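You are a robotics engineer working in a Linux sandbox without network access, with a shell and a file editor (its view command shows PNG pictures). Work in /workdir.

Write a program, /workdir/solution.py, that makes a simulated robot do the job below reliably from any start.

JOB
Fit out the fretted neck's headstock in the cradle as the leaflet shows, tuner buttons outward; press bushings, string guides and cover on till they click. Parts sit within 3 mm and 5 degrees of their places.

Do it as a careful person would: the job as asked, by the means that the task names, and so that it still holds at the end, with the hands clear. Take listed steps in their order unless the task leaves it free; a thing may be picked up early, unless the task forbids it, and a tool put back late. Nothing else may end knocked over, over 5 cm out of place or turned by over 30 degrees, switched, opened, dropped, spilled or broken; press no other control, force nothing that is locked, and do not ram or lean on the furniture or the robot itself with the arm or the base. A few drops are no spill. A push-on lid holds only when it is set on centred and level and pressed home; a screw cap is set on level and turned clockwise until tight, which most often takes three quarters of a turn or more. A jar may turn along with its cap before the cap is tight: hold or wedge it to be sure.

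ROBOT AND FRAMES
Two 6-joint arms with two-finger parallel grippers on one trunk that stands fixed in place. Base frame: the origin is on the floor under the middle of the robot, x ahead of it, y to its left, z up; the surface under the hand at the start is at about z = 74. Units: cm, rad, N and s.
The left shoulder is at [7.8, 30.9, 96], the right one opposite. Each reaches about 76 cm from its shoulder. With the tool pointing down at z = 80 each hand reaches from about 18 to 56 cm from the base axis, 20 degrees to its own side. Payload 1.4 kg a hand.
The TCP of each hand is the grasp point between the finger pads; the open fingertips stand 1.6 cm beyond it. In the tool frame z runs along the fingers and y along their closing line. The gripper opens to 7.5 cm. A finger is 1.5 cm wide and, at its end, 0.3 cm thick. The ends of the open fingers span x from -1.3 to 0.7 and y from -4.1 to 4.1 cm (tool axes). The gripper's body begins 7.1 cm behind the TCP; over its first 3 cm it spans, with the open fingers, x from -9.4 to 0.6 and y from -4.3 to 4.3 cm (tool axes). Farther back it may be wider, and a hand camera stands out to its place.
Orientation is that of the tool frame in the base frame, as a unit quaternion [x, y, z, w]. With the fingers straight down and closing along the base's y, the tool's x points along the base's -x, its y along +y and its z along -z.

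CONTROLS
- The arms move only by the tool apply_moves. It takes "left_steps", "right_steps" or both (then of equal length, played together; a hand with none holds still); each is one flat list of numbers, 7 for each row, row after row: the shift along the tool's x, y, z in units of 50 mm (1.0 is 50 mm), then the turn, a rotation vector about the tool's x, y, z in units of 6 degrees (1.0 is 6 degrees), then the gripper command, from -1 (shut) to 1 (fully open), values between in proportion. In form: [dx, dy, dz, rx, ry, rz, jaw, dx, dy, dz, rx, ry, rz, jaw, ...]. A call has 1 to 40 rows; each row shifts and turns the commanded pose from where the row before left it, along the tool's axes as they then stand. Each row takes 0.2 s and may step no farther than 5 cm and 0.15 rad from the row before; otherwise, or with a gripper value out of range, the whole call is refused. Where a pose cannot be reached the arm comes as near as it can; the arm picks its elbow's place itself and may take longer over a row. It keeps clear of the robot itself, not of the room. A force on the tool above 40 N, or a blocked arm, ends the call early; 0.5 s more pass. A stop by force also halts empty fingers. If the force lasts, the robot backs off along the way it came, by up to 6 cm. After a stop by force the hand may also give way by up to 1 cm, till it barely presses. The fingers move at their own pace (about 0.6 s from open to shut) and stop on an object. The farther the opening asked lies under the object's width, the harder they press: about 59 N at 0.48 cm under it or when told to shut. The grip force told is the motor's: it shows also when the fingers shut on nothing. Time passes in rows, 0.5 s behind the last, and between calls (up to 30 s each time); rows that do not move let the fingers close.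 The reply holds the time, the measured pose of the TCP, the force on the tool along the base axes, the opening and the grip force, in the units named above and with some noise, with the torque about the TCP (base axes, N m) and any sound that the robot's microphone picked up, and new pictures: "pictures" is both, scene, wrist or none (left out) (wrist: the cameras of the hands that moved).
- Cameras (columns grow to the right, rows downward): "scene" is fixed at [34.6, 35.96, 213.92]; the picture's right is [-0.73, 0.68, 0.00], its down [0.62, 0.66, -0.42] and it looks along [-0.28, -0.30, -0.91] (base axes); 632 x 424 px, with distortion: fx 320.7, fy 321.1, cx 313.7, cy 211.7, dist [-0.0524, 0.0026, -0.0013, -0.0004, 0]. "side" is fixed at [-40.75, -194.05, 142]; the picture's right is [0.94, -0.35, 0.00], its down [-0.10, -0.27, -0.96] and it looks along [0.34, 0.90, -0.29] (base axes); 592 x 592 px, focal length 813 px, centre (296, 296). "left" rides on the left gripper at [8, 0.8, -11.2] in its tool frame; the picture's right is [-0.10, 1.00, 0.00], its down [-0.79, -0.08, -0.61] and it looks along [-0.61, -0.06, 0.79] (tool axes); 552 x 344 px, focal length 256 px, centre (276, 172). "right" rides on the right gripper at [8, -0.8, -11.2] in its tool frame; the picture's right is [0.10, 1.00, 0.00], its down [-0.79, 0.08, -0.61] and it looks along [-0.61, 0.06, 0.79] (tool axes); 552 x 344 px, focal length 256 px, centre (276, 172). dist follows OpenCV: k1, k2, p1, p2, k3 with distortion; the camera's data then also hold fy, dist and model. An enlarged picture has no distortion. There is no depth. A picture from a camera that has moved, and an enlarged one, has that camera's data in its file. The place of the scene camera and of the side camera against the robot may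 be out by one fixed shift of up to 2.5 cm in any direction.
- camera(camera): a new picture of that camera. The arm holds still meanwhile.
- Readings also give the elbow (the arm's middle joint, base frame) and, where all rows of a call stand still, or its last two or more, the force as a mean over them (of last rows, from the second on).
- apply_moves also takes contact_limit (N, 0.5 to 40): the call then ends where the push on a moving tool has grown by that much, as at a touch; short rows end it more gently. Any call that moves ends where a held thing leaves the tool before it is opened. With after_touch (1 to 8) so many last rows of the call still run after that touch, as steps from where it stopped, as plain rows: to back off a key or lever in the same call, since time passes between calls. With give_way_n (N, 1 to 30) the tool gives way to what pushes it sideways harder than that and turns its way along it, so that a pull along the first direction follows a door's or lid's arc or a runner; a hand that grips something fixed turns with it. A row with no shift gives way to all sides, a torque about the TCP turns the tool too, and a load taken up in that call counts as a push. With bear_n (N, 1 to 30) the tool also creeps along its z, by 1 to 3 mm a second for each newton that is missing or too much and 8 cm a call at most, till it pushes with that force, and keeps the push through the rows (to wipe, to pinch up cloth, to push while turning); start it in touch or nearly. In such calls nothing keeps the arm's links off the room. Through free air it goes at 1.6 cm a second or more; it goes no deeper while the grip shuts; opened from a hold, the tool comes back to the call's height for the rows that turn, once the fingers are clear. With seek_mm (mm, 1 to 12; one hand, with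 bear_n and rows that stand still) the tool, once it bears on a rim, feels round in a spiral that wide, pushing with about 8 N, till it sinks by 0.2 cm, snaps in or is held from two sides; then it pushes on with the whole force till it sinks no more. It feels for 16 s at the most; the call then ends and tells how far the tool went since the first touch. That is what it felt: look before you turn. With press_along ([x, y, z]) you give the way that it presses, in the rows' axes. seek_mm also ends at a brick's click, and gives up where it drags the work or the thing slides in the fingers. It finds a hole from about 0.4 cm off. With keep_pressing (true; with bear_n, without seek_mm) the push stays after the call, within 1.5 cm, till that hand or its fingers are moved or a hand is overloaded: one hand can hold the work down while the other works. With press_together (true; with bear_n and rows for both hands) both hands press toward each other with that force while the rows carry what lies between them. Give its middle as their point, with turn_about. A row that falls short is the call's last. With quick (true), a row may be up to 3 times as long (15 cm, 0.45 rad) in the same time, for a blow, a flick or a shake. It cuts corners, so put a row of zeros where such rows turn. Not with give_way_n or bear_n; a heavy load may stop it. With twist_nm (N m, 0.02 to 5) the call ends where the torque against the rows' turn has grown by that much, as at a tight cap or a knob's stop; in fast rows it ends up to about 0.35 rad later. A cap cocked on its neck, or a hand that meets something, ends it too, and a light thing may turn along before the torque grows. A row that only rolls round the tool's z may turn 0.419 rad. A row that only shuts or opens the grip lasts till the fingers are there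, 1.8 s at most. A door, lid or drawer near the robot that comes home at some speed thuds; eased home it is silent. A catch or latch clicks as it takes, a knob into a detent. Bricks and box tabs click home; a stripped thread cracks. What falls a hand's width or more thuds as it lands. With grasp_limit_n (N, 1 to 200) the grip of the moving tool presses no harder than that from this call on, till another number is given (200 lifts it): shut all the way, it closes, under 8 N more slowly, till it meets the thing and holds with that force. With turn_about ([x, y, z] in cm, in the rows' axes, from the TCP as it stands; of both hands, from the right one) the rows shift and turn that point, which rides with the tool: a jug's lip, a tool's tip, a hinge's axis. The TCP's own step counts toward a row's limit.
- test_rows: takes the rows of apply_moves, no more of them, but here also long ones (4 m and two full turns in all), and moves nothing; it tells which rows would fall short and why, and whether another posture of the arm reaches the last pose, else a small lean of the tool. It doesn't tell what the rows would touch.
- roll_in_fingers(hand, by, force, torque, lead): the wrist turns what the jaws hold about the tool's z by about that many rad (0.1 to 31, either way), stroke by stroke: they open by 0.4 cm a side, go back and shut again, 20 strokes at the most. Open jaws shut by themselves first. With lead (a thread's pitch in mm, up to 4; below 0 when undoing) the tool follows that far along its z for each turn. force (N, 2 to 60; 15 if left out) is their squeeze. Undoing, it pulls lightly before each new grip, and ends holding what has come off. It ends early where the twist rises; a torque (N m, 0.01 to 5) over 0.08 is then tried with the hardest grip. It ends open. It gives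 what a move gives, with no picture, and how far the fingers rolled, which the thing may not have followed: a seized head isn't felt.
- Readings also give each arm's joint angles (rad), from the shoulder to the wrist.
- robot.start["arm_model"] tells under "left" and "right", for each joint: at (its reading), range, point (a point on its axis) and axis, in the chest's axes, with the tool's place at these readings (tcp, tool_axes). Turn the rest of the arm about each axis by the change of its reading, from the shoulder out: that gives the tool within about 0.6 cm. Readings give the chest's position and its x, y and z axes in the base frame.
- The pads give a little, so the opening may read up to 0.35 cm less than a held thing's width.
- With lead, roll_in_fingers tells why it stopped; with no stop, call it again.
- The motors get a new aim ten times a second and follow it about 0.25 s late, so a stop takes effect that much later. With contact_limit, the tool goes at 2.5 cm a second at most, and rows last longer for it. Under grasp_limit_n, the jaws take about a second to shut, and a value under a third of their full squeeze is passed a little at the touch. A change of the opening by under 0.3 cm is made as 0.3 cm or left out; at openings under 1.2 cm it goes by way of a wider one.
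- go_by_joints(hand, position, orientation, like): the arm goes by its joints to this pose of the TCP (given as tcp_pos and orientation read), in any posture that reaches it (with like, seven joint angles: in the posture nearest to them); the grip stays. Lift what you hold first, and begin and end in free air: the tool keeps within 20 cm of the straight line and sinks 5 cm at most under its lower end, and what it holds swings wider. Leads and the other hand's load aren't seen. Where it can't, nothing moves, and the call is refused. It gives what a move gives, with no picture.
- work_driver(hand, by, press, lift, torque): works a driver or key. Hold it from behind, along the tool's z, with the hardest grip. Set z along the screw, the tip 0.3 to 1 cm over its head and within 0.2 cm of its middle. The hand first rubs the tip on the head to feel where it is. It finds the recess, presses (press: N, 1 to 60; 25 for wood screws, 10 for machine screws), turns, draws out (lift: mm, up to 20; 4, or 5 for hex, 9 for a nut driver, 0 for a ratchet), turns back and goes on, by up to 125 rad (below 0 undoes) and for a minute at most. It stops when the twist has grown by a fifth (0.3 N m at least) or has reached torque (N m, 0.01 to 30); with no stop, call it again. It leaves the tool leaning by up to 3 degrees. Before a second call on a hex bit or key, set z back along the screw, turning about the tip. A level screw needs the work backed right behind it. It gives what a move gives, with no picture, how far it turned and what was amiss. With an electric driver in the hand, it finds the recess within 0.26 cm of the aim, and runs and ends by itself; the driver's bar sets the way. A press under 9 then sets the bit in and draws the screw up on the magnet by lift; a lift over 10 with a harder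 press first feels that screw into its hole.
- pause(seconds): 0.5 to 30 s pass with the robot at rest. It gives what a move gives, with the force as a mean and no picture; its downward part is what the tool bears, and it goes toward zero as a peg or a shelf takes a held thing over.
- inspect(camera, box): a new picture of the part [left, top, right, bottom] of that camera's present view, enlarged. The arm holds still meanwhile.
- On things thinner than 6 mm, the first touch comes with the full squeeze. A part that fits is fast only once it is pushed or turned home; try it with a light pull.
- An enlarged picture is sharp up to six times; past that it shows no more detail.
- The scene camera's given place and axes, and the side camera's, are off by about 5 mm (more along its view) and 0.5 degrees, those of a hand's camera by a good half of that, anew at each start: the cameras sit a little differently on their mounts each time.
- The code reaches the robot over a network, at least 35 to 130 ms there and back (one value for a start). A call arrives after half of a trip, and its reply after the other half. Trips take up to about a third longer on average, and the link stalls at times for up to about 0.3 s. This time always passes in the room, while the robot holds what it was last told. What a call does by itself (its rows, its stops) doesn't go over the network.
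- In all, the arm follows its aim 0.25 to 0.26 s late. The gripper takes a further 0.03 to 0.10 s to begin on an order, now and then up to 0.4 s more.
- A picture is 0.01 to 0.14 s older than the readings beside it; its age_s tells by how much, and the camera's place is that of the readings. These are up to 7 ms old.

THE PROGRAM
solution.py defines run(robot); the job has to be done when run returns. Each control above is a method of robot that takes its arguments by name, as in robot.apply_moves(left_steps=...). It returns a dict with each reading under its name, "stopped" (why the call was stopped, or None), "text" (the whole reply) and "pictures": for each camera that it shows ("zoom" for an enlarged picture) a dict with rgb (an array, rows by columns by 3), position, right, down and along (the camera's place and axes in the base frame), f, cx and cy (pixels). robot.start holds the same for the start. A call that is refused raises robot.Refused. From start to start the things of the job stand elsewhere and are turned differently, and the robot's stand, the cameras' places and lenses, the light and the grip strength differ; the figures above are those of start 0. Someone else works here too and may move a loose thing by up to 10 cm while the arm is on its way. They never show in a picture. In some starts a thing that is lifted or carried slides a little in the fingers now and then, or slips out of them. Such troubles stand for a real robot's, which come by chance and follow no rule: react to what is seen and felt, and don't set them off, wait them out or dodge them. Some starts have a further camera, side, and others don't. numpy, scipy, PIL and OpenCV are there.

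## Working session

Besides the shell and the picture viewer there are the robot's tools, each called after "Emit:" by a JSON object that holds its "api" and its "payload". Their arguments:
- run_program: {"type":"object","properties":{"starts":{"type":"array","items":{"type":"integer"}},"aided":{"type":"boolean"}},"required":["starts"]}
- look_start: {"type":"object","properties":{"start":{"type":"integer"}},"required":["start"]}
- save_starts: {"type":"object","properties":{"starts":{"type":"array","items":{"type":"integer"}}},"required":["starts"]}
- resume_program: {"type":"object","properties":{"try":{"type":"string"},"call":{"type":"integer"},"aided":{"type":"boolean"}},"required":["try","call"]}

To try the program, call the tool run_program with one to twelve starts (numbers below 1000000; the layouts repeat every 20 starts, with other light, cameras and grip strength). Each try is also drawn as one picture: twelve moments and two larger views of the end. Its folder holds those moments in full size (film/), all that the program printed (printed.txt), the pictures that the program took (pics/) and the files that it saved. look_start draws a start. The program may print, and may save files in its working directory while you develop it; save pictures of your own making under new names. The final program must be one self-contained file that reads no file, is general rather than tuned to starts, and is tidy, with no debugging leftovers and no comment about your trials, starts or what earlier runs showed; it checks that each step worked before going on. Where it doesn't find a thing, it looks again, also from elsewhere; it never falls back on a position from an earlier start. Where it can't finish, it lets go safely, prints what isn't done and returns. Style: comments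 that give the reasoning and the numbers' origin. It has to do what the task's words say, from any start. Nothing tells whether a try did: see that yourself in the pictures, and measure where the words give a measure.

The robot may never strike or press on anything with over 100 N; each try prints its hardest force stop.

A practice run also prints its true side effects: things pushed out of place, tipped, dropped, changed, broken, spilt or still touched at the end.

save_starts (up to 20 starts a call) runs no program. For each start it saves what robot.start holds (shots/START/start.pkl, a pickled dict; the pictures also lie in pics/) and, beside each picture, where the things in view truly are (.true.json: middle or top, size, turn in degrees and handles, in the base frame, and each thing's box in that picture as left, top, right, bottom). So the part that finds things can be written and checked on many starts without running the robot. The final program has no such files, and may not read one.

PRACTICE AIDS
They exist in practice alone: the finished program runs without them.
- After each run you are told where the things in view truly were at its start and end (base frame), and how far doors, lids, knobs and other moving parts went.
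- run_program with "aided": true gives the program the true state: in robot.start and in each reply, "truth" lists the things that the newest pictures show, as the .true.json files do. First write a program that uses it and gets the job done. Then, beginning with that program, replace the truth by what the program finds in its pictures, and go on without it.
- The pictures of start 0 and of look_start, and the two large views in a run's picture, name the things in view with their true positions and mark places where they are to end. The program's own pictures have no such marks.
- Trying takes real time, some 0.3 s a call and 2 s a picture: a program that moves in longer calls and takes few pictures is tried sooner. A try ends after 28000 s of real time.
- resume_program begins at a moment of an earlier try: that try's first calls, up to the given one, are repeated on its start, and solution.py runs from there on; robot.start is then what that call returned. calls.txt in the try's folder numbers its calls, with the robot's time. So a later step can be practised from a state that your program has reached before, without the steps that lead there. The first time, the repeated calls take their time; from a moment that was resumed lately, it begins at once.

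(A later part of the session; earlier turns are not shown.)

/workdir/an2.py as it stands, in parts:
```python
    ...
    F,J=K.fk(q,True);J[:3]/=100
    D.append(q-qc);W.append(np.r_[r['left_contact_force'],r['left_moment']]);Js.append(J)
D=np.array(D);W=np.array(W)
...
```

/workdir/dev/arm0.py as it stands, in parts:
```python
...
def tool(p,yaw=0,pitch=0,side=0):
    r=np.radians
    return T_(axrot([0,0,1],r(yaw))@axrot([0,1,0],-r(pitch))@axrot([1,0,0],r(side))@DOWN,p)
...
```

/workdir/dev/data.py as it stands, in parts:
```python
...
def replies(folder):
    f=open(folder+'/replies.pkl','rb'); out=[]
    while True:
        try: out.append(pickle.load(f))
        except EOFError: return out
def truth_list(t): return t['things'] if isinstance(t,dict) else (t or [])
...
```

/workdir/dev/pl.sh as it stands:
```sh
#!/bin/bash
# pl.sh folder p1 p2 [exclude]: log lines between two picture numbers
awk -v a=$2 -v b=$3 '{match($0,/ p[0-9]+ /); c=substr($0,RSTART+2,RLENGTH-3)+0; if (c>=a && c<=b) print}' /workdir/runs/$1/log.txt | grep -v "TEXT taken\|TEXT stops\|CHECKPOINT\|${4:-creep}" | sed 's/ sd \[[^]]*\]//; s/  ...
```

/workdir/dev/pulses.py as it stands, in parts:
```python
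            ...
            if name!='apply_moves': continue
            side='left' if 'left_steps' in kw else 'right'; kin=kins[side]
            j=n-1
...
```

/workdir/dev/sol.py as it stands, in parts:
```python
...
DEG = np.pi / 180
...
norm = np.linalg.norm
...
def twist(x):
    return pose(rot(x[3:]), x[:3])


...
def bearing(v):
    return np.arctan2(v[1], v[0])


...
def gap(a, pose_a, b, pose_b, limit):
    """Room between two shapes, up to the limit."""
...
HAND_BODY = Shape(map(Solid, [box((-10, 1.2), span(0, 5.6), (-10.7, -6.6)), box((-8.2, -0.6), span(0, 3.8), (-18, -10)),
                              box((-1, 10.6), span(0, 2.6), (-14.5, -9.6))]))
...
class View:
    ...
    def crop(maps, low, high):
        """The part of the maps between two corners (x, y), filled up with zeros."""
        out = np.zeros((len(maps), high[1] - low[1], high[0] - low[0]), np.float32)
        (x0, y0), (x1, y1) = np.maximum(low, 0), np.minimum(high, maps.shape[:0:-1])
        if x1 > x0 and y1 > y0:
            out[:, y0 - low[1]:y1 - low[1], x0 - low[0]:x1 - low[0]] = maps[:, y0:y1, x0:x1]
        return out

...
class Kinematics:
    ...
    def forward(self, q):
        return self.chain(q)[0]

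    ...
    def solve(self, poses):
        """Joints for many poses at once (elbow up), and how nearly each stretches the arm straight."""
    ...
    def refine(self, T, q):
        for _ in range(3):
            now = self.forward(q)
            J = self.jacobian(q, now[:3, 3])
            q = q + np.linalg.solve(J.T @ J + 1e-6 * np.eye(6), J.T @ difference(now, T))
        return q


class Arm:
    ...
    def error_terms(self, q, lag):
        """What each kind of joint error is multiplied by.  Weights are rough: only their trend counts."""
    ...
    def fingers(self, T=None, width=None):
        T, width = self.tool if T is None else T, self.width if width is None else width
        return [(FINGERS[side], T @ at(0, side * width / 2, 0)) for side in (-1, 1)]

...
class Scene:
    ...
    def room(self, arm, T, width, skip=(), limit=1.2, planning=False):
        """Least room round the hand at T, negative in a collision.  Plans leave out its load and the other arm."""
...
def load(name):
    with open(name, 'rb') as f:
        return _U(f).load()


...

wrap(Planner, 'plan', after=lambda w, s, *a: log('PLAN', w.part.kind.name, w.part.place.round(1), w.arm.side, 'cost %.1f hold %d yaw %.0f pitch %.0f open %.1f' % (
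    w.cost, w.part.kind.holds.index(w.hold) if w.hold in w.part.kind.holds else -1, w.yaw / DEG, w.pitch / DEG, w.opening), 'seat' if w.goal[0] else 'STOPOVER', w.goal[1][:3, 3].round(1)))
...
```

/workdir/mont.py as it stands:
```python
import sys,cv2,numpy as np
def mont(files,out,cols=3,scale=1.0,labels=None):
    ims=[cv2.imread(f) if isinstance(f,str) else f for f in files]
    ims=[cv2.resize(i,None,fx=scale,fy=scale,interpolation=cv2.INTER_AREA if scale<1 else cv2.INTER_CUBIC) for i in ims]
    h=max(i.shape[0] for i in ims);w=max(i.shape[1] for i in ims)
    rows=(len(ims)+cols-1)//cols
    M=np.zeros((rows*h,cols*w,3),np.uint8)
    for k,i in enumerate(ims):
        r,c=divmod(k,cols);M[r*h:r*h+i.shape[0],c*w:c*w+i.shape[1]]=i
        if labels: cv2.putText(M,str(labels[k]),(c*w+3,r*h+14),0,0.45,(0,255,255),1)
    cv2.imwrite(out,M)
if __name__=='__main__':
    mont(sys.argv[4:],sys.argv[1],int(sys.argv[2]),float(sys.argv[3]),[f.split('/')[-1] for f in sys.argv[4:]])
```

```bash
cd /workdir && dev/pl.sh 025_start132 393 399 NOTHING | head -40; grep -n "TEXT" runs/025_start132/log.txt | grep -v "taken\|heard: snap" | tail -5 | cut -c1-400;  dev/pl.sh 025_start132 479 570 | awk 'NR<=70'
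```

```text
1093 p393 sound bushing [-3.8 -2.4] 0.69 xy [0.02 0.022] h -0.028 tilt 0.7 TRUTH B [55.3, -7.1, 78.3] yaw 36.0 tilt 0
1093 p393 CHECK bushing done
1093 p393 REVIEW bushing
1093 p393 seats DDDDDDDDDDDDD----
1093 p393 PLAN G [39.4 -4.8 74.6] right cost 7.3 hold 0 yaw 43 pitch 25 open 2.2 STOPOVER [33.5 7.8 74.2]
1094 p393 grip right 2.20 -> 2.23
1100 p394 confirm [39.42 -4.9 74.62] in tool [1.54 -0.22 4.69] TRUTH G [40.0, -4.6, 74.6] yaw 43.0 tilt 90
1103 p394 move right [39.17 -5.13 77.33] lean25 miss [-0.09 -0. 0.07] in 3
1104 p395 confirm [39.4 -4.89 74.63] in tool [0.8 0.04 2.68] TRUTH G [40.0, -4.6, 74.6] yaw 43.0 tilt 90
1105 p395 move right [39.15 -5.11 75.99] lean25 miss [0.01 -0.17 -0.14] in 1
1106 p396 confirm [39.4 -4.88 74.63] in tool [0.1 0.2 1.29] TRUTH G [40.0, -4.6, 74.6] yaw 43.0 tilt 90
1108 p396 STOPPED stopped in row 2 (right hand): the force on the tool passed its limit at 40 N (the readings are from after the stop); the commanded 
1108 p396 rejoin right centre [-1. -6. -1. -3. 0. 1.] lag [-1. -20. -1. -3. 2. -0.]
1109 p396 HALT the right arm: stopped in row 2 (right hand): the force on the tool passed its limit at 40 N (the readings are from after the stop); th
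1109 p396 RECOVER [None]
1112 p396 move right [39.12 -5.29 78.8 ] lean25 miss [-0.12 -0.02 -0.14] in 1
1115 p397 follow_up block [53.87 16.06 74. ]
1115 p397 REVIEW G
1121 p399 failed G right s0.07 n38 z1.5
1121 p399 sound G [-1.9 -1.2] 0.27 xy [0.086 -0.019] h 0.845 tilt 2.2 TRUTH B [55.3, -3.3, 78.3] yaw -151.0 tilt 0
1121 p399 sound G [-1.9 1.2] 0.14 xy [-0.002 0.004] h 0.780 tilt 0.0 TRUTH B [50.5, -3.3, 78.3] yaw 148.0 tilt 0
1121 p399 seats DDDDDDDDDDDDD----
1121 p399 PLAN G [39.4 -4.9 74.6] left cost 8.8 hold 0 yaw -137 pitch -15 open 2.2 STOPOVER [31.8 13.9 74.2]
1122 p399 grip left 2.20 -> 2.18
1127 p399 move left [39.11 -5.14 79.87] lean15 miss [-0.31 -0.33 0.1 ] in 1
2225:[c2373 p781 cpu178] TEXT stops so far: 1, the hardest at 40 N
2226:[c2374 p781 cpu178] TEXT stops so far: 1, the hardest at 40 N
2227:[c2376 p781 cpu178] TEXT stops so far: 1, the hardest at 40 N
2228:[c2378 p781 cpu178] TEXT stops so far: 1, the hardest at 40 N
2230:[c2379 p781 cpu178] TEXT stops so far: 1, the hardest at 40 N
1398 p479 held [0.32 -0.01 1.44] tilt 0.5
1399 p479 move left [32.72 -8.08 76.76] lean20 miss [0.06 0.02 -0.07] in 1
1404 p479 push 0.5 0 [0.2 11. 3.8 -14.7 0.1 0.1] got [-1.1 9. 0.5 -7. -0.8 1. ] tcp [0.019 0.037 -0.38 ] in 5
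1404 p479 let go
1405 p479 grip left 4.75 -> 4.75
1406 p479 move left [32.67 -8.14 78.52] lean20 miss [0.02 -0.07 0.08] in 1
1406 p479 PLAN cover [33. -8.1 74.8] right cost 1.7 hold 0 yaw 40 pitch -15 open 2.9 seat [-5.3 0. 0.7]
1407 p479 grip right 2.90 -> 2.93
1412 p480 confirm [32.9 -8.04 74.83] in tool [-0.88 0.07 5.07] TRUTH MH [48.7, -7.7, 77.9] yaw 91.0 tilt 0
1415 p480 move right [33.16 -7.82 77.31] lean15 miss [-0.06 -0.1 0.06] in 3
1416 p481 confirm [32.88 -8.04 74.83] in tool [-0.42 0.04 2.41] TRUTH MH [48.7, -7.7, 77.9] yaw 91.0 tilt 0
1417 p481 move right [33.14 -7.82 76.27] lean15 miss [-0.07 -0.03 -0.12] in 1
1418 p482 confirm [32.88 -8.03 74.84] in tool [-0.07 0.01 1.3 ] TRUTH MH [48.7, -7.7, 77.9] yaw 91.0 tilt 0
1427 p483 confirm [32.89 -8.04 74.84] in tool [-0.01 -0.07 1.4 ] TRUTH MH [48.7, -7.7, 77.9] yaw 91.0 tilt 0
1428 p483 grip right 0.00 -> 1.81
1429 p483 move right [33.16 -7.81 77.71] lean15 miss [-0.02 0.01 -0.36] in 1
1430 p484 held [0.01 -0.01 1.23] tilt 2.8
1430 p484 INSERT cover [-5.3 0. 0.7]
1437 p484 watch from [43.9 19.8 84.5] worker eye [51.8 -3.3 94.6] [52.65 -8.63 81.9 ] lean12
1438 p485 failed neck right s0.11 n155 z1.3
1438 p485 failed neck right s0.10 n155 z1.4
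1439 p486 failed cover left s0.78 n94 z6.3
1439 p486 observe ONE-EYED xy [0.113 -0.113] h 2.044 tilt 0.9 turn 0.1 TRUTH B [54.7, -7.7, 78.3] yaw 37.0 tilt 0
1441 p486 watch from [26.9 3.2 90.1] worker eye [51.8 -3.5 94.6] [52.66 -8.85 81.96] lean12
1442 p487 failed neck right s0.10 n160 z1.3
1442 p487 failed neck right s0.10 n160 z1.4
1443 p488 failed neck left s0.48 n379 z6.3
1443 p488 failed neck left s0.44 n381 z6.1
1443 p488 observe xy [0.109 -0.112] h 2.038 tilt 0.9 turn 0.4 TRUTH B [54.7, -7.7, 78.3] yaw 37.0 tilt 0
1445 p488 move right [52.56 -8.74 80.94] lean13 miss [0.03 -0.02 0.18] in 2
1446 p489 failed neck right s0.11 n147 z0.6
1446 p489 failed neck right s0.11 n148 z0.8
1447 p490 failed neck left s0.22 n349 z2.5
1447 p490 failed neck left s0.24 n291 z3.2
1447 p490 observe xy [-0.043 -0.188] h 1.209 tilt 0.2 turn 0.1 TRUTH B [54.7, -7.7, 78.3] yaw 37.0 tilt 0
1454 p491 failed neck right s0.24 n187 z5.3
1454 p491 failed neck right s0.27 n166 z4.8
1455 p492 failed neck left s0.25 n332 z6.0
1455 p492 failed neck left s0.28 n335 z4.5
1455 p492 observe xy [0.151 -0.019] h 1.328 tilt 0.6 turn 0.3 TRUTH B [54.7, -7.7, 78.3] yaw 37.0 tilt 0
1464 p493 failed neck right s0.27 n170 z4.9
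1464 p493 failed neck right s0.28 n165 z4.7
1465 p494 failed neck left s0.23 n310 z1.7
1465 p494 failed neck left s0.32 n359 z4.7
1465 p494 observe xy [0.139 -0.03 ] h 1.205 tilt 0.9 turn 0.1 TRUTH B [54.7, -7.7, 78.3] yaw 37.0 tilt 0
1468 p495 failed neck right s0.24 n185 z5.7
1468 p495 failed neck right s0.27 n168 z4.9
1469 p496 failed neck left s0.23 n308 z1.6
1469 p496 failed neck left s0.31 n357 z4.6
1469 p496 observe xy [0.127 -0.006] h 1.217 tilt 0.5 turn 0.1 TRUTH B [54.7, -7.7, 78.3] yaw 37.0 tilt 0
1474 p497 failed neck right s0.08 n149 z1.0
1474 p497 failed neck right s0.26 n173 z5.0
1475 p498 failed neck left s0.23 n363 z2.9
1475 p498 failed neck left s0.27 n320 z4.1
1475 p498 observe xy [0.129 0.024] h 1.255 tilt 0.6 turn 0.2 TRUTH B [54.7, -7.7, 78.3] yaw 37.0 tilt 0
1481 p498 push 2.0 0 [0. 20.7 0. -0. -0. -0. ] got [0.4 10.4 -0.6 0.4 -0.8 0.5] tcp [-0.143 -0.017 -0.483] in 5
1482 p499 failed neck right s0.27 n164 z5.5
1482 p499 failed neck right s0.28 n164 z4.9
1483 p500 failed neck left s0.23 n245 z5.8
1483 p500 failed neck left s0.20 n250 z3.0
1483 p500 observe xy [0.015 -0.058] h 0.770 tilt 0.5 turn 0.3 TRUTH B [54.7, -7.6, 78.3] yaw 37.0 tilt 0
1489 p500 push 2.0 0.008 [0. 9.2 0. -0. -0. -0. ] got [-0.3 2.9 -5.6 0.8 -6.1 -0. ] tcp [0.086 0.094 0.059] in 6
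1490 p501 failed neck right s0.30 n160 z5.3
1490 p501 failed neck right s0.30 n157 z5.0
1491 p502 failed neck left s0.20 n283 z2.2
1491 p502 failed neck left s0.19 n259 z3.2
1491 p502 observe xy [0.031 0.001] h 0.741 tilt 0.7 turn 0.3 TRUTH B [54.7, -7.6, 78.3] yaw 37.0 tilt 0
1497 p502 push 2.0 0.016 [0. 7.9 0. -0. -0. -0. ] got [0.1 1.1 -4. 0.9 -3.1 1.2] tcp [0.072 0.061 0.078] in 6
1498 p503 failed neck right s0.27 n168 z5.7
1498 p503 failed neck right s0.32 n156 z5.1
```

```bash
cd /workdir/dev && cat data.py | head -40; cat > /tmp/mv.py <<'E'
import sys, pickle, numpy as np
from data import *
R = pickle.load(open('/workdir/runs/%s/replies.pkl' % sys.argv[1], 'rb'))
print(type(R), len(R), type(R[0]), R[0].keys() if isinstance(R[0], dict) else len(R[0]))
E
python3 - 025_start132 < /tmp/mv.py; cat ../runs/025_start132/calls.txt | sed -n 1430,1437p | cut -c1-200; ls ../runs/025_start132
```

```text
import sys; sys.path.insert(0,'/workdir'); sys.path.insert(0,'/workdir/dev')
from sol import *
import glob, json
KN={'machine head':TUNER,'tuner bushing':BUSHING,'string guide':GUIDE,'truss rod cover':COVER,'slotted bone nut':NUT,'fretted neck':NECK,'neck cradle':CRADLE,'bushing block':BLOCK}
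def replies(folder):
    f=open(folder+'/replies.pkl','rb'); out=[]
    while True:
        try: out.append(pickle.load(f))
        except EOFError: return out
def truth_list(t): return t['things'] if isinstance(t,dict) else (t or [])
def merged(folder,s):
    T={}
    for r in replies(folder):
        for t in truth_list(r[3].get('truth')): T[(t['name'],tuple(np.round(np.array(t['centre'][:2]))))]=t
    for j in glob.glob('/workdir/shots/%d/pics/*.true.json'%(s%20)):
        for t in json.load(open(j))['things']: T.setdefault((t['name'],tuple(np.round(np.array(t['centre'][:2])))),t)
    out=[]
    for t in T.values():
        if t['name'] in KN and not any(o['name']==t['name'] and norm(np.subtract(o['centre'],t['centre']))<0.5 for o in out): out.append(t)
    return out
def tpose(t):
    k=KN[t['name']]; x,y,z=t['centre']; yaw=t['yaw']*DEG; base=74.0 if t['foot_top_z'][0]<74.7 else 75.35
    if k is TUNER: return at(x,y,base,yaw)@at(0,-1.2,0)
    if k is NECK: return at(x,y,74,yaw+np.pi)@at(24.26,0,0)
    if k is CRADLE: return at(x,y,74,yaw+np.pi)@at(24.8,0,0)
    if k is BLOCK: return at(x,y,74,yaw+np.pi)
    if t['tilt']>10: return None
    return at(x,y,base,yaw)
def union(items):
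    so=[];cr=[]
    for sh,T in items:
        so+=[Solid(apply(T,s.corners),s.finish) for s in sh.solids]
        if len(sh.creases): cr.append(apply(T,sh.corners[sh.creases]))
    return Shape(so,cr)
if __name__=='__main__':
    for folder in sys.argv[1:]:
        s=int(folder.split('start')[1]); tr=merged(folder,s)
        last=load(sorted(glob.glob(folder+'/snap/*.pkl'))[-1])['scene']
        if not any(t['name']=='neck cradle' for t in tr):
            x,y=last.cradle.T[:2,3]; tr.append(dict(name='neck cradle',centre=[42.8+5*round((x-42.8)/5),-23+5*round((y-1.8)/5),76.2],yaw=-90,tilt=0,foot_top_z=[74,78]))
1430 1744.5 s inspect
1431 1744.8 s test_rows
1432 1747.4 s apply_moves
1433 1756.0 s apply_moves
1434 1759.4 s apply_moves
1435 1761.4 s apply_moves
1436 1761.6 s test_rows
1437 1769.6 s apply_moves
calls.txt
ck
film
film.png
log.txt
ov
pics
printed.txt
replies.pkl
snap
solution.pyTraceback (most recent call last):
  File "<stdin>", line 4, in <module>
TypeError: object of type 'int' has no len()
```

```bash
cd /workdir && awk '{match($0,/\[c[0-9]+/); c=substr($0,RSTART+2,RLENGTH-2)+0; if (c>=1270 && c<=1440) print}' runs/025_start132/log.txt | grep -E "TRUTH|move|PLAN|INSERT|PRESS|bear|watch" | sed 's/ sd \[[^]]*\]//; s/ cpu[0-9]*//; s/  */ /g; s/machine head/MH/g; s/\[ /[/g; s/string guide/G/g; s/tuner bushing/B/' | cut -c1-150 | tail -n 62 | head -n 48
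```

```text
[c1273 p439] move left [32.79 14.17 78.33] lean2 miss [0.11 0.02 0.02] in 1
[c1273 p439] PLAN G [32.9 14.2 74.6] left cost 4.0 hold 0 yaw 20 pitch -30 open 2.2 seat [-1.9 1.2 0.6]
[c1277 p440] confirm [32.78 13.98 74.63] in tool [-1.78 -0.06 5.05] TRUTH G [32.7, 13.9, 74.5] yaw -113.0 tilt 69
[c1279 p440] move left [33.36 14.11 77.29] lean30 miss [0.13 -0.06 0.01] in 2
[c1280 p441] confirm [32.79 13.98 74.64] in tool [-0.67 0.1 2.61] TRUTH G [32.7, 13.9, 74.5] yaw -113.0 tilt 69
[c1281 p441] move left [33.38 14.1 75.9 ] lean30 miss [-0.09 0.03 -0.07] in 1
[c1282 p442] confirm [32.79 13.96 74.65] in tool [-0.11 -0.11 1.3 ] TRUTH G [32.7, 13.9, 74.5] yaw -113.0 tilt 69
[c1284 p442] move left [33.32 14.2 77.32] lean30 miss [0.15 -0. -0.23] in 1
[c1285 p443] INSERT G [-1.9 1.2 0.6]
[c1289 p443] watch from [47.4 -32.7 89.5] worker eye [39.7 2.7 85.9] [50.6 -4.51 82.14] lean38
[c1291 p445] observe xy [-0.027 0.089] h 2.297 tilt 0.3 turn 0.0 TRUTH G [51.7, -5.1, 80.9] yaw -175.0 tilt 1
[c1295 p445] move left [50.64 -4.62 81.02] lean38 miss [0.13 -0.08 -0. ] in 4
[c1297 p447] observe xy [0.172 -0.05 ] h 1.156 tilt 0.3 turn 0.0 TRUTH G [51.9, -5.3, 79.7] yaw -174.0 tilt 1
[c1307 p449] observe xy [0.073 -0.168] h 1.166 tilt 0.9 turn 0.0 TRUTH G [51.8, -5.4, 79.7] yaw -174.0 tilt 1
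[c1313 p451] observe xy [0.063 -0.112] h 1.161 tilt 0.9 turn 0.0 TRUTH G [51.8, -5.3, 79.7] yaw -174.0 tilt 1
[c1317 p453] observe xy [-0.041 -0.033] h 0.640 tilt 1.2 turn 0.0 TRUTH G [51.7, -5.2, 79.2] yaw -174.0 tilt 1
[c1321 p455] observe xy [-0.038 -0.03 ] h 0.534 tilt 1.1 turn 0.0 TRUTH G [51.7, -5.2, 79.1] yaw -174.0 tilt 1
[c1326 p457] observe xy [0.063 -0.046] h 0.296 tilt 0.5 turn 0.0 TRUTH G [51.8, -5.3, 78.8] yaw -174.0 tilt 0
[c1328 p457] move left [50.7 -4.72 82.81] lean39 miss [0.07 0.03 -0.03] in 1
[c1330 p459] sound G [-1.9 1.2] 0.55 xy [-0.008 0.019] h 0.180 tilt 0.5 turn 0.0 TRUTH G [51.7, -5.2, 78.7] yaw -174.0 tilt 0
[c1330 p459] PRESS G
[c1333 p459] watch from [47.5 -32.6 89.6] worker eye [40.2 2.3 87.1] [51.03 -4.83 82.72] lean35
[c1337 p461] move left [50.98 -4.82 81.57] lean35 miss [0.01 -0. -0.05] in 2
[c1351 p465] bear 14 got [0.4 5.7 1.6 -2.9 -0.6 0.4] tcp [-0.051 0.012 -0.273] in 1 F [-2.4, 1.1, 8.1] clicks 6
[c1353 p465] move left [51.02 -4.87 84.11] lean35 miss [0.02 0.11 -0.15] in 1
[c1355 p467] sound G [-1.9 1.2] 0.56 xy [0.019 -0.01 ] h 0.066 tilt 0.6 turn 0.0 TRUTH G [51.7, -5.2, 78.6] yaw -174.0 tilt 0
[c1355 p467] PLAN cover [56.2 20.4 76.2] left cost 7.3 hold 0 yaw 253 pitch 0 open 2.9 STOPOVER [32.9 6.8 74. ]
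[c1360 p468] confirm [56.17 20.4 76.23] in tool [0.18 0.24 4.87] TRUTH MH [56.5, 0.5, 77.9] yaw -90.0 tilt 0
[c1364 p468] move left [56.15 20.3 78.74] lean0 miss [-0.25 0.15 -0.67] in 4
[c1367 p469] move left [55.61 20.46 80.82] lean1 miss [-0.27 0.07 -0.4 ] in 1
[c1377 p472] sound cover [-5.3 0. ] 0.35 xy [-0.387 -0.015] h -0.335 tilt 1.7 turn 0.1 TRUTH B [50.5, -7.1, 78.3] yaw 21.0 tilt 0
[c1381 p474] PLAN cover [56. 20.5 76.1] left cost 7.0 hold 1 yaw -14 pitch 20 open 4.4 STOPOVER [32.9 -8.2 74. ]
[c1385 p475] confirm [56.04 20.46 76.13] in tool [1.3 0.19 4.84] TRUTH MH [56.5, 0.5, 77.9] yaw -90.0 tilt 0
[c1387 p475] move left [55.8 20.52 78.69] lean20 miss [-0.01 -0.13 0.06] in 2
[c1388 p476] confirm [56.03 20.47 76.14] in tool [0.66 0.13 2.51] TRUTH MH [56.5, 0.5, 77.9] yaw -90.0 tilt 0
[c1389 p476] move left [55.79 20.54 77.75] lean20 miss [0.01 0.02 -0.01] in 1
[c1390 p477] confirm [56.02 20.47 76.14] in tool [0.34 -0.01 1.58] TRUTH MH [56.5, 0.5, 77.9] yaw -90.0 tilt 0
[c1392 p477] move left [55.84 20.5 79.25] lean20 miss [-0.57 0.08 -0.91] in 1
[c1399 p479] move left [32.72 -8.08 76.76] lean20 miss [0.06 0.02 -0.07] in 1
[c1406 p479] move left [32.67 -8.14 78.52] lean20 miss [0.02 -0.07 0.08] in 1
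[c1406 p479] PLAN cover [33. -8.1 74.8] right cost 1.7 hold 0 yaw 40 pitch -15 open 2.9 seat [-5.3 0. 0.7]
[c1412 p480] confirm [32.9 -8.04 74.83] in tool [-0.88 0.07 5.07] TRUTH MH [48.7, -7.7, 77.9] yaw 91.0 tilt 0
[c1415 p480] move right [33.16 -7.82 77.31] lean15 miss [-0.06 -0.1 0.06] in 3
[c1416 p481] confirm [32.88 -8.04 74.83] in tool [-0.42 0.04 2.41] TRUTH MH [48.7, -7.7, 77.9] yaw 91.0 tilt 0
[c1417 p481] move right [33.14 -7.82 76.27] lean15 miss [-0.07 -0.03 -0.12] in 1
[c1418 p482] confirm [32.88 -8.03 74.84] in tool [-0.07 0.01 1.3 ] TRUTH MH [48.7, -7.7, 77.9] yaw 91.0 tilt 0
[c1427 p483] confirm [32.89 -8.04 74.84] in tool [-0.01 -0.07 1.4 ] TRUTH MH [48.7, -7.7, 77.9] yaw 91.0 tilt 0
[c1429 p483] move right [33.16 -7.81 77.71] lean15 miss [-0.02 0.01 -0.36] in 1
```

```bash
cd /workdir/dev && cat > /tmp/mv.py <<'E'
import sys
from data import *
R = replies('/workdir/runs/%s' % sys.argv[1])
a, b = int(sys.argv[2]), int(sys.argv[3])
for r in R:
    if a <= r[0] <= b:
        rep = r[3]
        t = truth_list(rep.get('truth'))
        s = ' '.join('%s%s' % (x['name'][:6], x['centre']) for x in t if x['name'] in ('neck cradle', 'fretted neck', 'bushing block'))
        print(r[0], r[1], 'L', rep.get('left_tcp_pos'), rep.get('left_contact_force'), 'R', rep.get('right_tcp_pos'), rep.get('right_contact_force'), s, (rep.get('stopped') or '')[:40], [l for l in rep.get('text', '').split('\n') if 'heard' in l])
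E
python3 - 025_start132 1390 1413 < /tmp/mv.py
```

```text
1390 inspect L None None R None None frette[52.9, -27.6, 78.4]  []
1391 apply_moves L [56.24, 20.39, 77.8] [-3.5, 1.6, -0.1] R [42.6, -18.03, 103.28] [0.7, 0.6, 0.5] frette[52.9, -27.6, 78.4]  []
1392 apply_moves L [55.68, 20.45, 78.44] [-3.7, 1.2, -2.5] R [42.6, -18.03, 103.27] [0.7, 0.7, 1.2] frette[52.9, -27.6, 78.4]  []
1393 inspect L None None R None None frette[52.9, -27.6, 78.4]  []
1394 test_rows L None None R None None frette[52.9, -27.6, 78.4]  []
1395 apply_moves L [55.16, 20.48, 79.12] [0.3, 0.0, -3.1] R [42.6, -18.03, 103.27] [0.8, 0.8, 0.8] frette[52.9, -27.6, 78.4]  []
1396 apply_moves L [33.1, -8.7, 80.25] [0.2, -0.8, -0.8] R [42.61, -18.04, 103.27] [-1.1, 0.5, 0.6] frette[52.7, -28.2, 78.4]  []
1397 apply_moves L [32.99, -8.84, 78.77] [-0.9, 1.8, 0.1] R [42.61, -18.04, 103.27] [-1.3, 0.1, -0.8] frette[52.7, -28.2, 78.4]  []
1398 inspect L None None R None None frette[52.7, -28.2, 78.4]  []
1399 apply_moves L [32.96, -8.74, 77.05] [-2.3, 2.6, -0.7] R [42.61, -18.04, 103.27] [-0.2, -0.6, -0.2] frette[52.7, -28.2, 78.4]  []
1400 apply_moves L [32.88, -8.65, 76.59] [-1.3, 0.8, 5.4] R [42.61, -18.04, 103.28] [-1.0, -0.4, -0.1] frette[52.7, -28.2, 78.4]  []
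1401 apply_moves L [32.9, -8.65, 76.59] [-0.8, -0.3, 5.6] R [42.62, -18.04, 103.28] [-1.0, -0.1, -0.5] frette[52.7, -28.2, 78.4]  []
1402 apply_moves L [32.9, -8.67, 76.59] [0.3, -1.0, 5.9] R [42.62, -18.04, 103.28] [-0.3, 0.3, -0.8] frette[52.7, -28.2, 78.4]  []
1403 apply_moves L [32.92, -8.66, 76.58] [-0.3, 0.0, 6.1] R [42.62, -18.04, 103.28] [-0.9, 0.1, -0.2] frette[52.7, -28.2, 78.4]  []
1404 apply_moves L [32.96, -8.7, 76.66] [-2.1, 1.9, 1.3] R [42.62, -18.04, 103.28] [-0.8, -0.7, -0.1] frette[52.7, -28.2, 78.4]  []
1405 apply_moves L [32.97, -8.71, 76.68] [0.7, 0.1, -1.4] R [42.62, -18.04, 103.28] [-0.4, 0.7, -0.9] frette[52.7, -28.2, 78.4]  []
1406 apply_moves L [32.88, -8.88, 78.97] [2.2, -3.0, -0.2] R [42.62, -18.04, 103.28] [-0.7, 0.5, -0.9] frette[52.7, -28.2, 78.4]  []
1407 apply_moves L [32.88, -8.87, 78.96] [2.3, -2.8, -0.1] R [42.62, -18.03, 103.28] [-0.2, 0.7, 0.5] frette[52.7, -28.2, 78.4]  []
1408 test_rows L None None R None None frette[52.7, -28.2, 78.4]  []
1409 apply_moves L [26.95, 47.4, 96.95] [0.4, -0.7, -1.8] R [42.62, -18.02, 103.28] [0.6, -0.6, 0.5] frette[52.7, -28.2, 78.4]  []
1410 test_rows L None None R None None frette[52.7, -28.2, 78.4]  []
1411 apply_moves L [26.97, 47.42, 96.98] [-0.2, -0.5, -1.3] R [33.48, -7.82, 80.13] [-0.3, -1.1, -0.3] frette[52.7, -28.2, 78.4]  []
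1412 inspect L None None R None None frette[52.7, -28.2, 78.4]  []
1413 apply_moves L [26.98, 47.42, 97.0] [0.8, 0.2, -0.9] R [33.21, -7.92, 77.26] [-4.6, -3.6, 0.3] frette[52.7, -28.2, 78.4]  []
```

```bash
cd /workdir/dev && ls ../runs/025_start132/snap | sed -n '476,480p'; cat > /tmp/p.py <<'E'
import sys
from data import *
R = {r[0]: r for r in replies('/workdir/runs/025_start132')}
S = load('/workdir/runs/025_start132/snap/478.pkl')
scene = S['scene']; arm = scene.arms[0]
print(arm.tool[:3,3], arm.held.kind.name, arm.command[:3,3], arm.width)
cmd = arm.command
for c in (1395, 1396):
    rows = np.array(R[c][2]['left_steps']).reshape(-1, 7)
    for row in rows:
        cmd = cmd @ twist(np.r_[row[:3]*5, row[3:6]*6*DEG])
        q = arm.kin.refine(cmd, arm.kin.solve(cmd[None])[0][0])
        T = arm.stand @ arm.kin.forward(q + (arm.error_terms(q, arm.centre) * arm.errors[:30].reshape(5, 6)).sum(0))
        g = {t.kind.name: round(min(gap(s, P, t.shape, t.pose, 5) for s, P in arm.fingers(T) + [(HAND_BODY, T), (arm.held.shape, T @ arm.held.T)]), 2) for t in (scene.cradle, scene.neck, scene.block)}
        print(c, T[:3,3].round(1), 'yaw %.0f' % (bearing(-T[:,0])/DEG), g, round(scene.room(arm, T, arm.width, limit=5), 2))
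E
python3 - < /tmp/p.py
```

```text
476.pkl
477.pkl
478.pkl
479.pkl
480.pkl
[55.2316617  20.58284302 78.35261251] cover [56.36226638 20.38872119 79.48755826] 3.23
1395 [55.9 20.5 80.6] yaw -15 {'cradle': 5, 'neck': 5, 'block': np.float64(2.05)} 2.05
1395 [55.9 20.5 81.2] yaw -15 {'cradle': 5, 'neck': 5, 'block': np.float64(2.58)} 2.58
1395 [55.9 20.5 81.7] yaw -15 {'cradle': 5, 'neck': 5, 'block': np.float64(3.12)} 3.12
1395 [55.8 20.5 81.9] yaw -15 {'cradle': 5, 'neck': 5, 'block': np.float64(3.34)} 3.34
1395 [55.8 20.5 81.9] yaw -15 {'cradle': 5, 'neck': 5, 'block': np.float64(3.34)} 3.34
1395 [55.8 20.5 81.9] yaw -15 {'cradle': 5, 'neck': 5, 'block': np.float64(3.34)} 3.34
1395 [55.3 20.6 80. ] yaw -15 {'cradle': 5, 'neck': 5, 'block': np.float64(1.45)} 1.45
1396 [55.2 20.1 80.6] yaw -15 {'cradle': 5, 'neck': 5, 'block': np.float64(2.0)} 2.0
1396 [55.  19.7 80.8] yaw -16 {'cradle': 5, 'neck': 5, 'block': np.float64(2.15)} 2.15
1396 [54.7 19.1 81. ] yaw -17 {'cradle': 5, 'neck': 5, 'block': np.float64(2.4)} 2.4
1396 [54.3 18.3 81.3] yaw -18 {'cradle': 5, 'neck': 5, 'block': np.float64(2.63)} 2.63
1396 [53.5 17.4 81.4] yaw -19 {'cradle': 5, 'neck': 5, 'block': np.float64(2.84)} 2.84
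1396 [52.6 16.2 81.3] yaw -20 {'cradle': 5, 'neck': 5, 'block': np.float64(2.7)} 2.7
1396 [51.5 14.9 81.3] yaw -22 {'cradle': 5, 'neck': 5, 'block': np.float64(2.72)} 2.72
1396 [50.4 13.4 81.3] yaw -24 {'cradle': np.float64(4.66), 'neck': 5, 'block': np.float64(3.13)} 3.13
1396 [49.1 11.8 81.3] yaw -26 {'cradle': np.float64(3.6), 'neck': 5, 'block': np.float64(3.28)} 3.51
1396 [47.8 10.2 81.3] yaw -28 {'cradle': np.float64(2.86), 'neck': np.float64(4.41), 'block': np.float64(3.49)} 2.86
1396 [46.4  8.4 81.2] yaw -30 {'cradle': np.float64(2.83), 'neck': np.float64(3.49), 'block': np.float64(3.47)} 2.83
1396 [45.   6.6 81.2] yaw -32 {'cradle': np.float64(2.45), 'neck': np.float64(3.38), 'block': np.float64(3.53)} 2.45
1396 [43.5  4.8 81.2] yaw -34 {'cradle': np.float64(2.49), 'neck': np.float64(3.5), 'block': np.float64(4.4)} 2.49
1396 [42.1  3.  81.2] yaw -37 {'cradle': np.float64(2.9), 'neck': np.float64(4.06), 'block': 5} 2.9
1396 [40.3  1.7 79.2] yaw -39 {'cradle': np.float64(3.28), 'neck': np.float64(4.53), 'block': 5} 2.88
1396 [39.   0.  79.2] yaw -41 {'cradle': np.float64(4.26), 'neck': 5, 'block': 5} 2.88
1396 [37.7 -1.5 79.2] yaw -43 {'cradle': 5, 'neck': 5, 'block': 5} 2.87
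1396 [36.6 -3.  79.2] yaw -45 {'cradle': 5, 'neck': 5, 'block': 5} 2.87
1396 [35.5 -4.3 79.2] yaw -46 {'cradle': 5, 'neck': 5, 'block': 5} 2.86
1396 [34.7 -5.4 79.2] yaw -48 {'cradle': 5, 'neck': 5, 'block': 5} 2.85
1396 [33.9 -6.4 79.2] yaw -49 {'cradle': 5, 'neck': 5, 'block': 5} 2.84
1396 [33.3 -7.1 79.2] yaw -50 {'cradle': 5, 'neck': 5, 'block': 5} 2.84
1396 [32.8 -7.7 79.2] yaw -50 {'cradle': 5, 'neck': 5, 'block': 5} 2.83
1396 [32.6 -8.  79.2] yaw -51 {'cradle': 5, 'neck': 5, 'block': 5} 2.83
1396 [32.5 -8.1 79.2] yaw -51 {'cradle': 5, 'neck': 5, 'block': 5} 2.83
1396 [32.5 -8.1 79.2] yaw -51 {'cradle': 5, 'neck': 5, 'block': 5} 2.83
1396 [32.5 -8.1 79.2] yaw -51 {'cradle': 5, 'neck': 5, 'block': 5} 2.83
1396 [32.9 -8.2 80.2] yaw -51 {'cradle': 5, 'neck': 5, 'block': 5} 2.68
```

```bash
cd /workdir/dev && cat > /tmp/sh.py <<'E'
import sys
from data import *
for folder in sorted(glob.glob('/workdir/runs/02[1245]_start*')):
    try: R = replies(folder)
    except Exception as e: print(folder, 'ERR'); continue
    last, out = {}, []
    for r in R:
        for x in truth_list(r[3].get('truth')):
            n = x['name']
            if n in ('neck cradle', 'bushing block') or n == 'fretted neck' and abs(x['centre'][2] - 78.4) < 0.01 or n == 'fretted neck' and x['centre'][2] < 75.4:
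                key = n, x['centre'][2] > 77
                c = np.array(x['centre'][:2])
                if key in last and norm(c - last[key]) > 0.25:
                    out.append('c%d %s %s yaw %s' % (r[0], n.split()[-1], (c - last[key]).round(1), x['yaw']))
                last[key] = c
    if out: print(folder.split('/')[-1], out[:8])
E
python3 - < /tmp/sh.py
```

```text
021_start12 ['c780 neck [0.3 0. ] yaw -91.0']
021_start8 ['c670 neck [0.3 0.1] yaw -88.0']
022_start106 ['c654 neck [-0.4 -0.1] yaw -84.0', 'c656 neck [ 0.6 -0.1] yaw -84.0', 'c2085 block [-0.2 -0.2] yaw -85.0']
025_start132 ['c1396 neck [-0.2 -0.6] yaw -89.0']
```

```bash
cd /workdir && ls runs/025_start132/film; ls runs/025_start132/ov | sed -n '474,482p'; python3 mont.py v/a.png 3 0.8 runs/025_start132/ov/{474,475,477,478,479,480}.jpg; cd dev; cat > /tmp/q.py <<'E'
from data import *
R = replies('/workdir/runs/025_start132')
last=None
for r in R:
    for x in truth_list(r[3].get('truth')):
        if x['name'] in ('bushing block',) and (x['centre'],x['yaw'])!=last:
            last=x['centre'],x['yaw']; print(r[0], last)
E
python3 - < /tmp/q.py
```

```text
00_0s.png
01_58s.png
02_141s.png
03_228s.png
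04_451s.png
05_695s.png
06_957s.png
07_1181s.png
08_1613s.png
09_1986s.png
10_2579s.png
11_2856s.png
474.jpg
475.jpg
476.jpg
477.jpg
478.jpg
479.jpg
480.jpg
481.jpg
482.jpg
```

View /workdir/runs/025_start132/film.png

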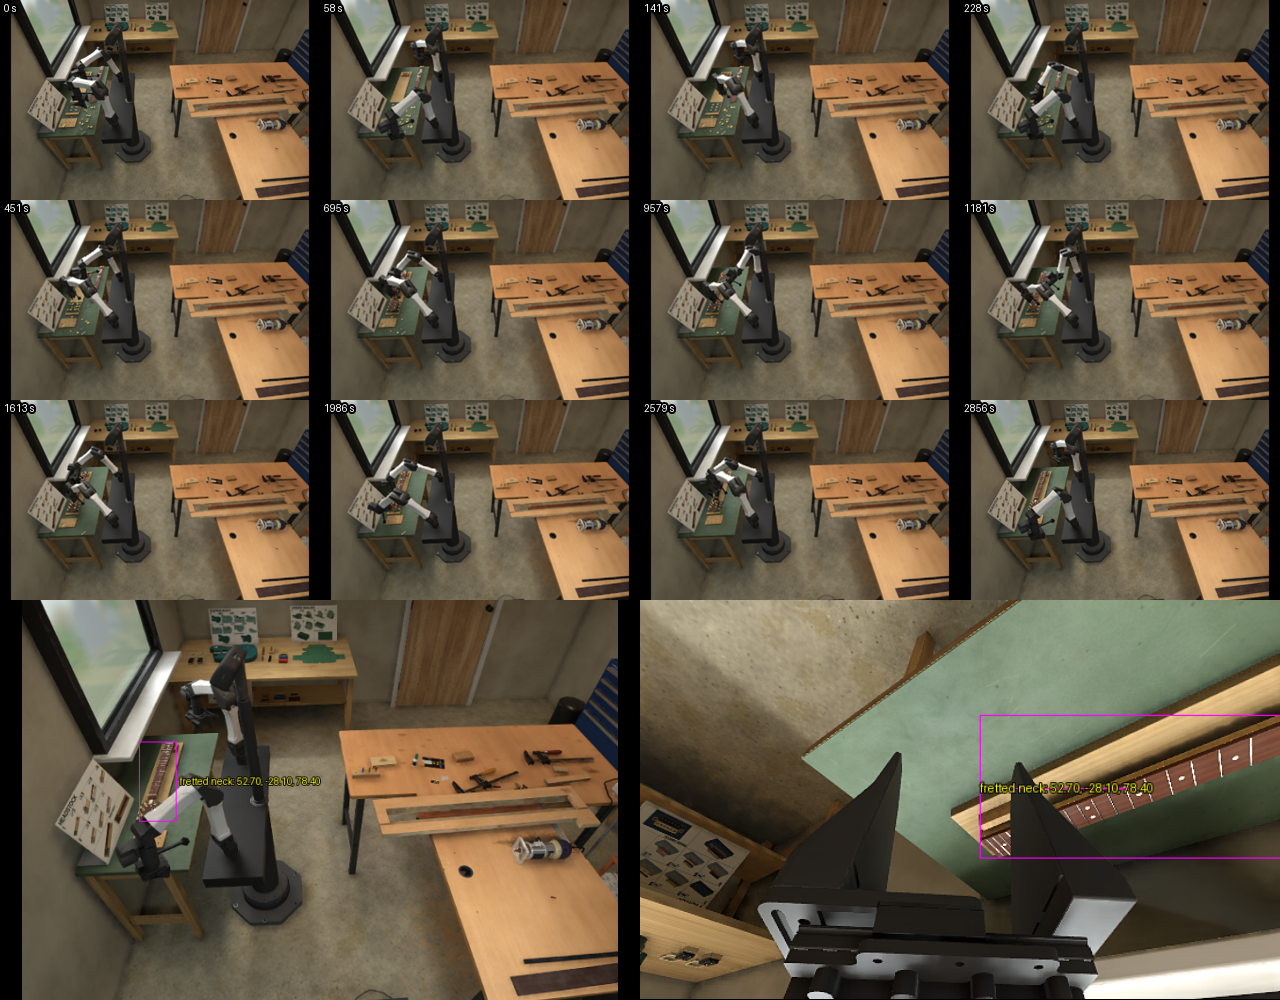

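```bash
cd /workdir && python3 -c "
from PIL import Image
fs=['00_0s','08_1613s','09_1986s','11_2856s']
ims=[Image.open('runs/025_start132/film/%s.png'%f) for f in fs]
print(ims[0].size)
W,H=ims[0].size
box=(int(W*0.08),int(H*0.4),int(W*0.36),int(H*0.8))
out=Image.new('RGB',(4*(box[2]-box[0])*2,(box[3]-box[1])*2))
for i,im in enumerate(ims): out.paste(im.crop(box).resize(((box[2]-box[0])*2,(box[3]-box[1])*2),Image.LANCZOS),(i*(box[2]-box[0])*2,0))
out.save('v/b.png')"
```

```text
(640, 400)
```

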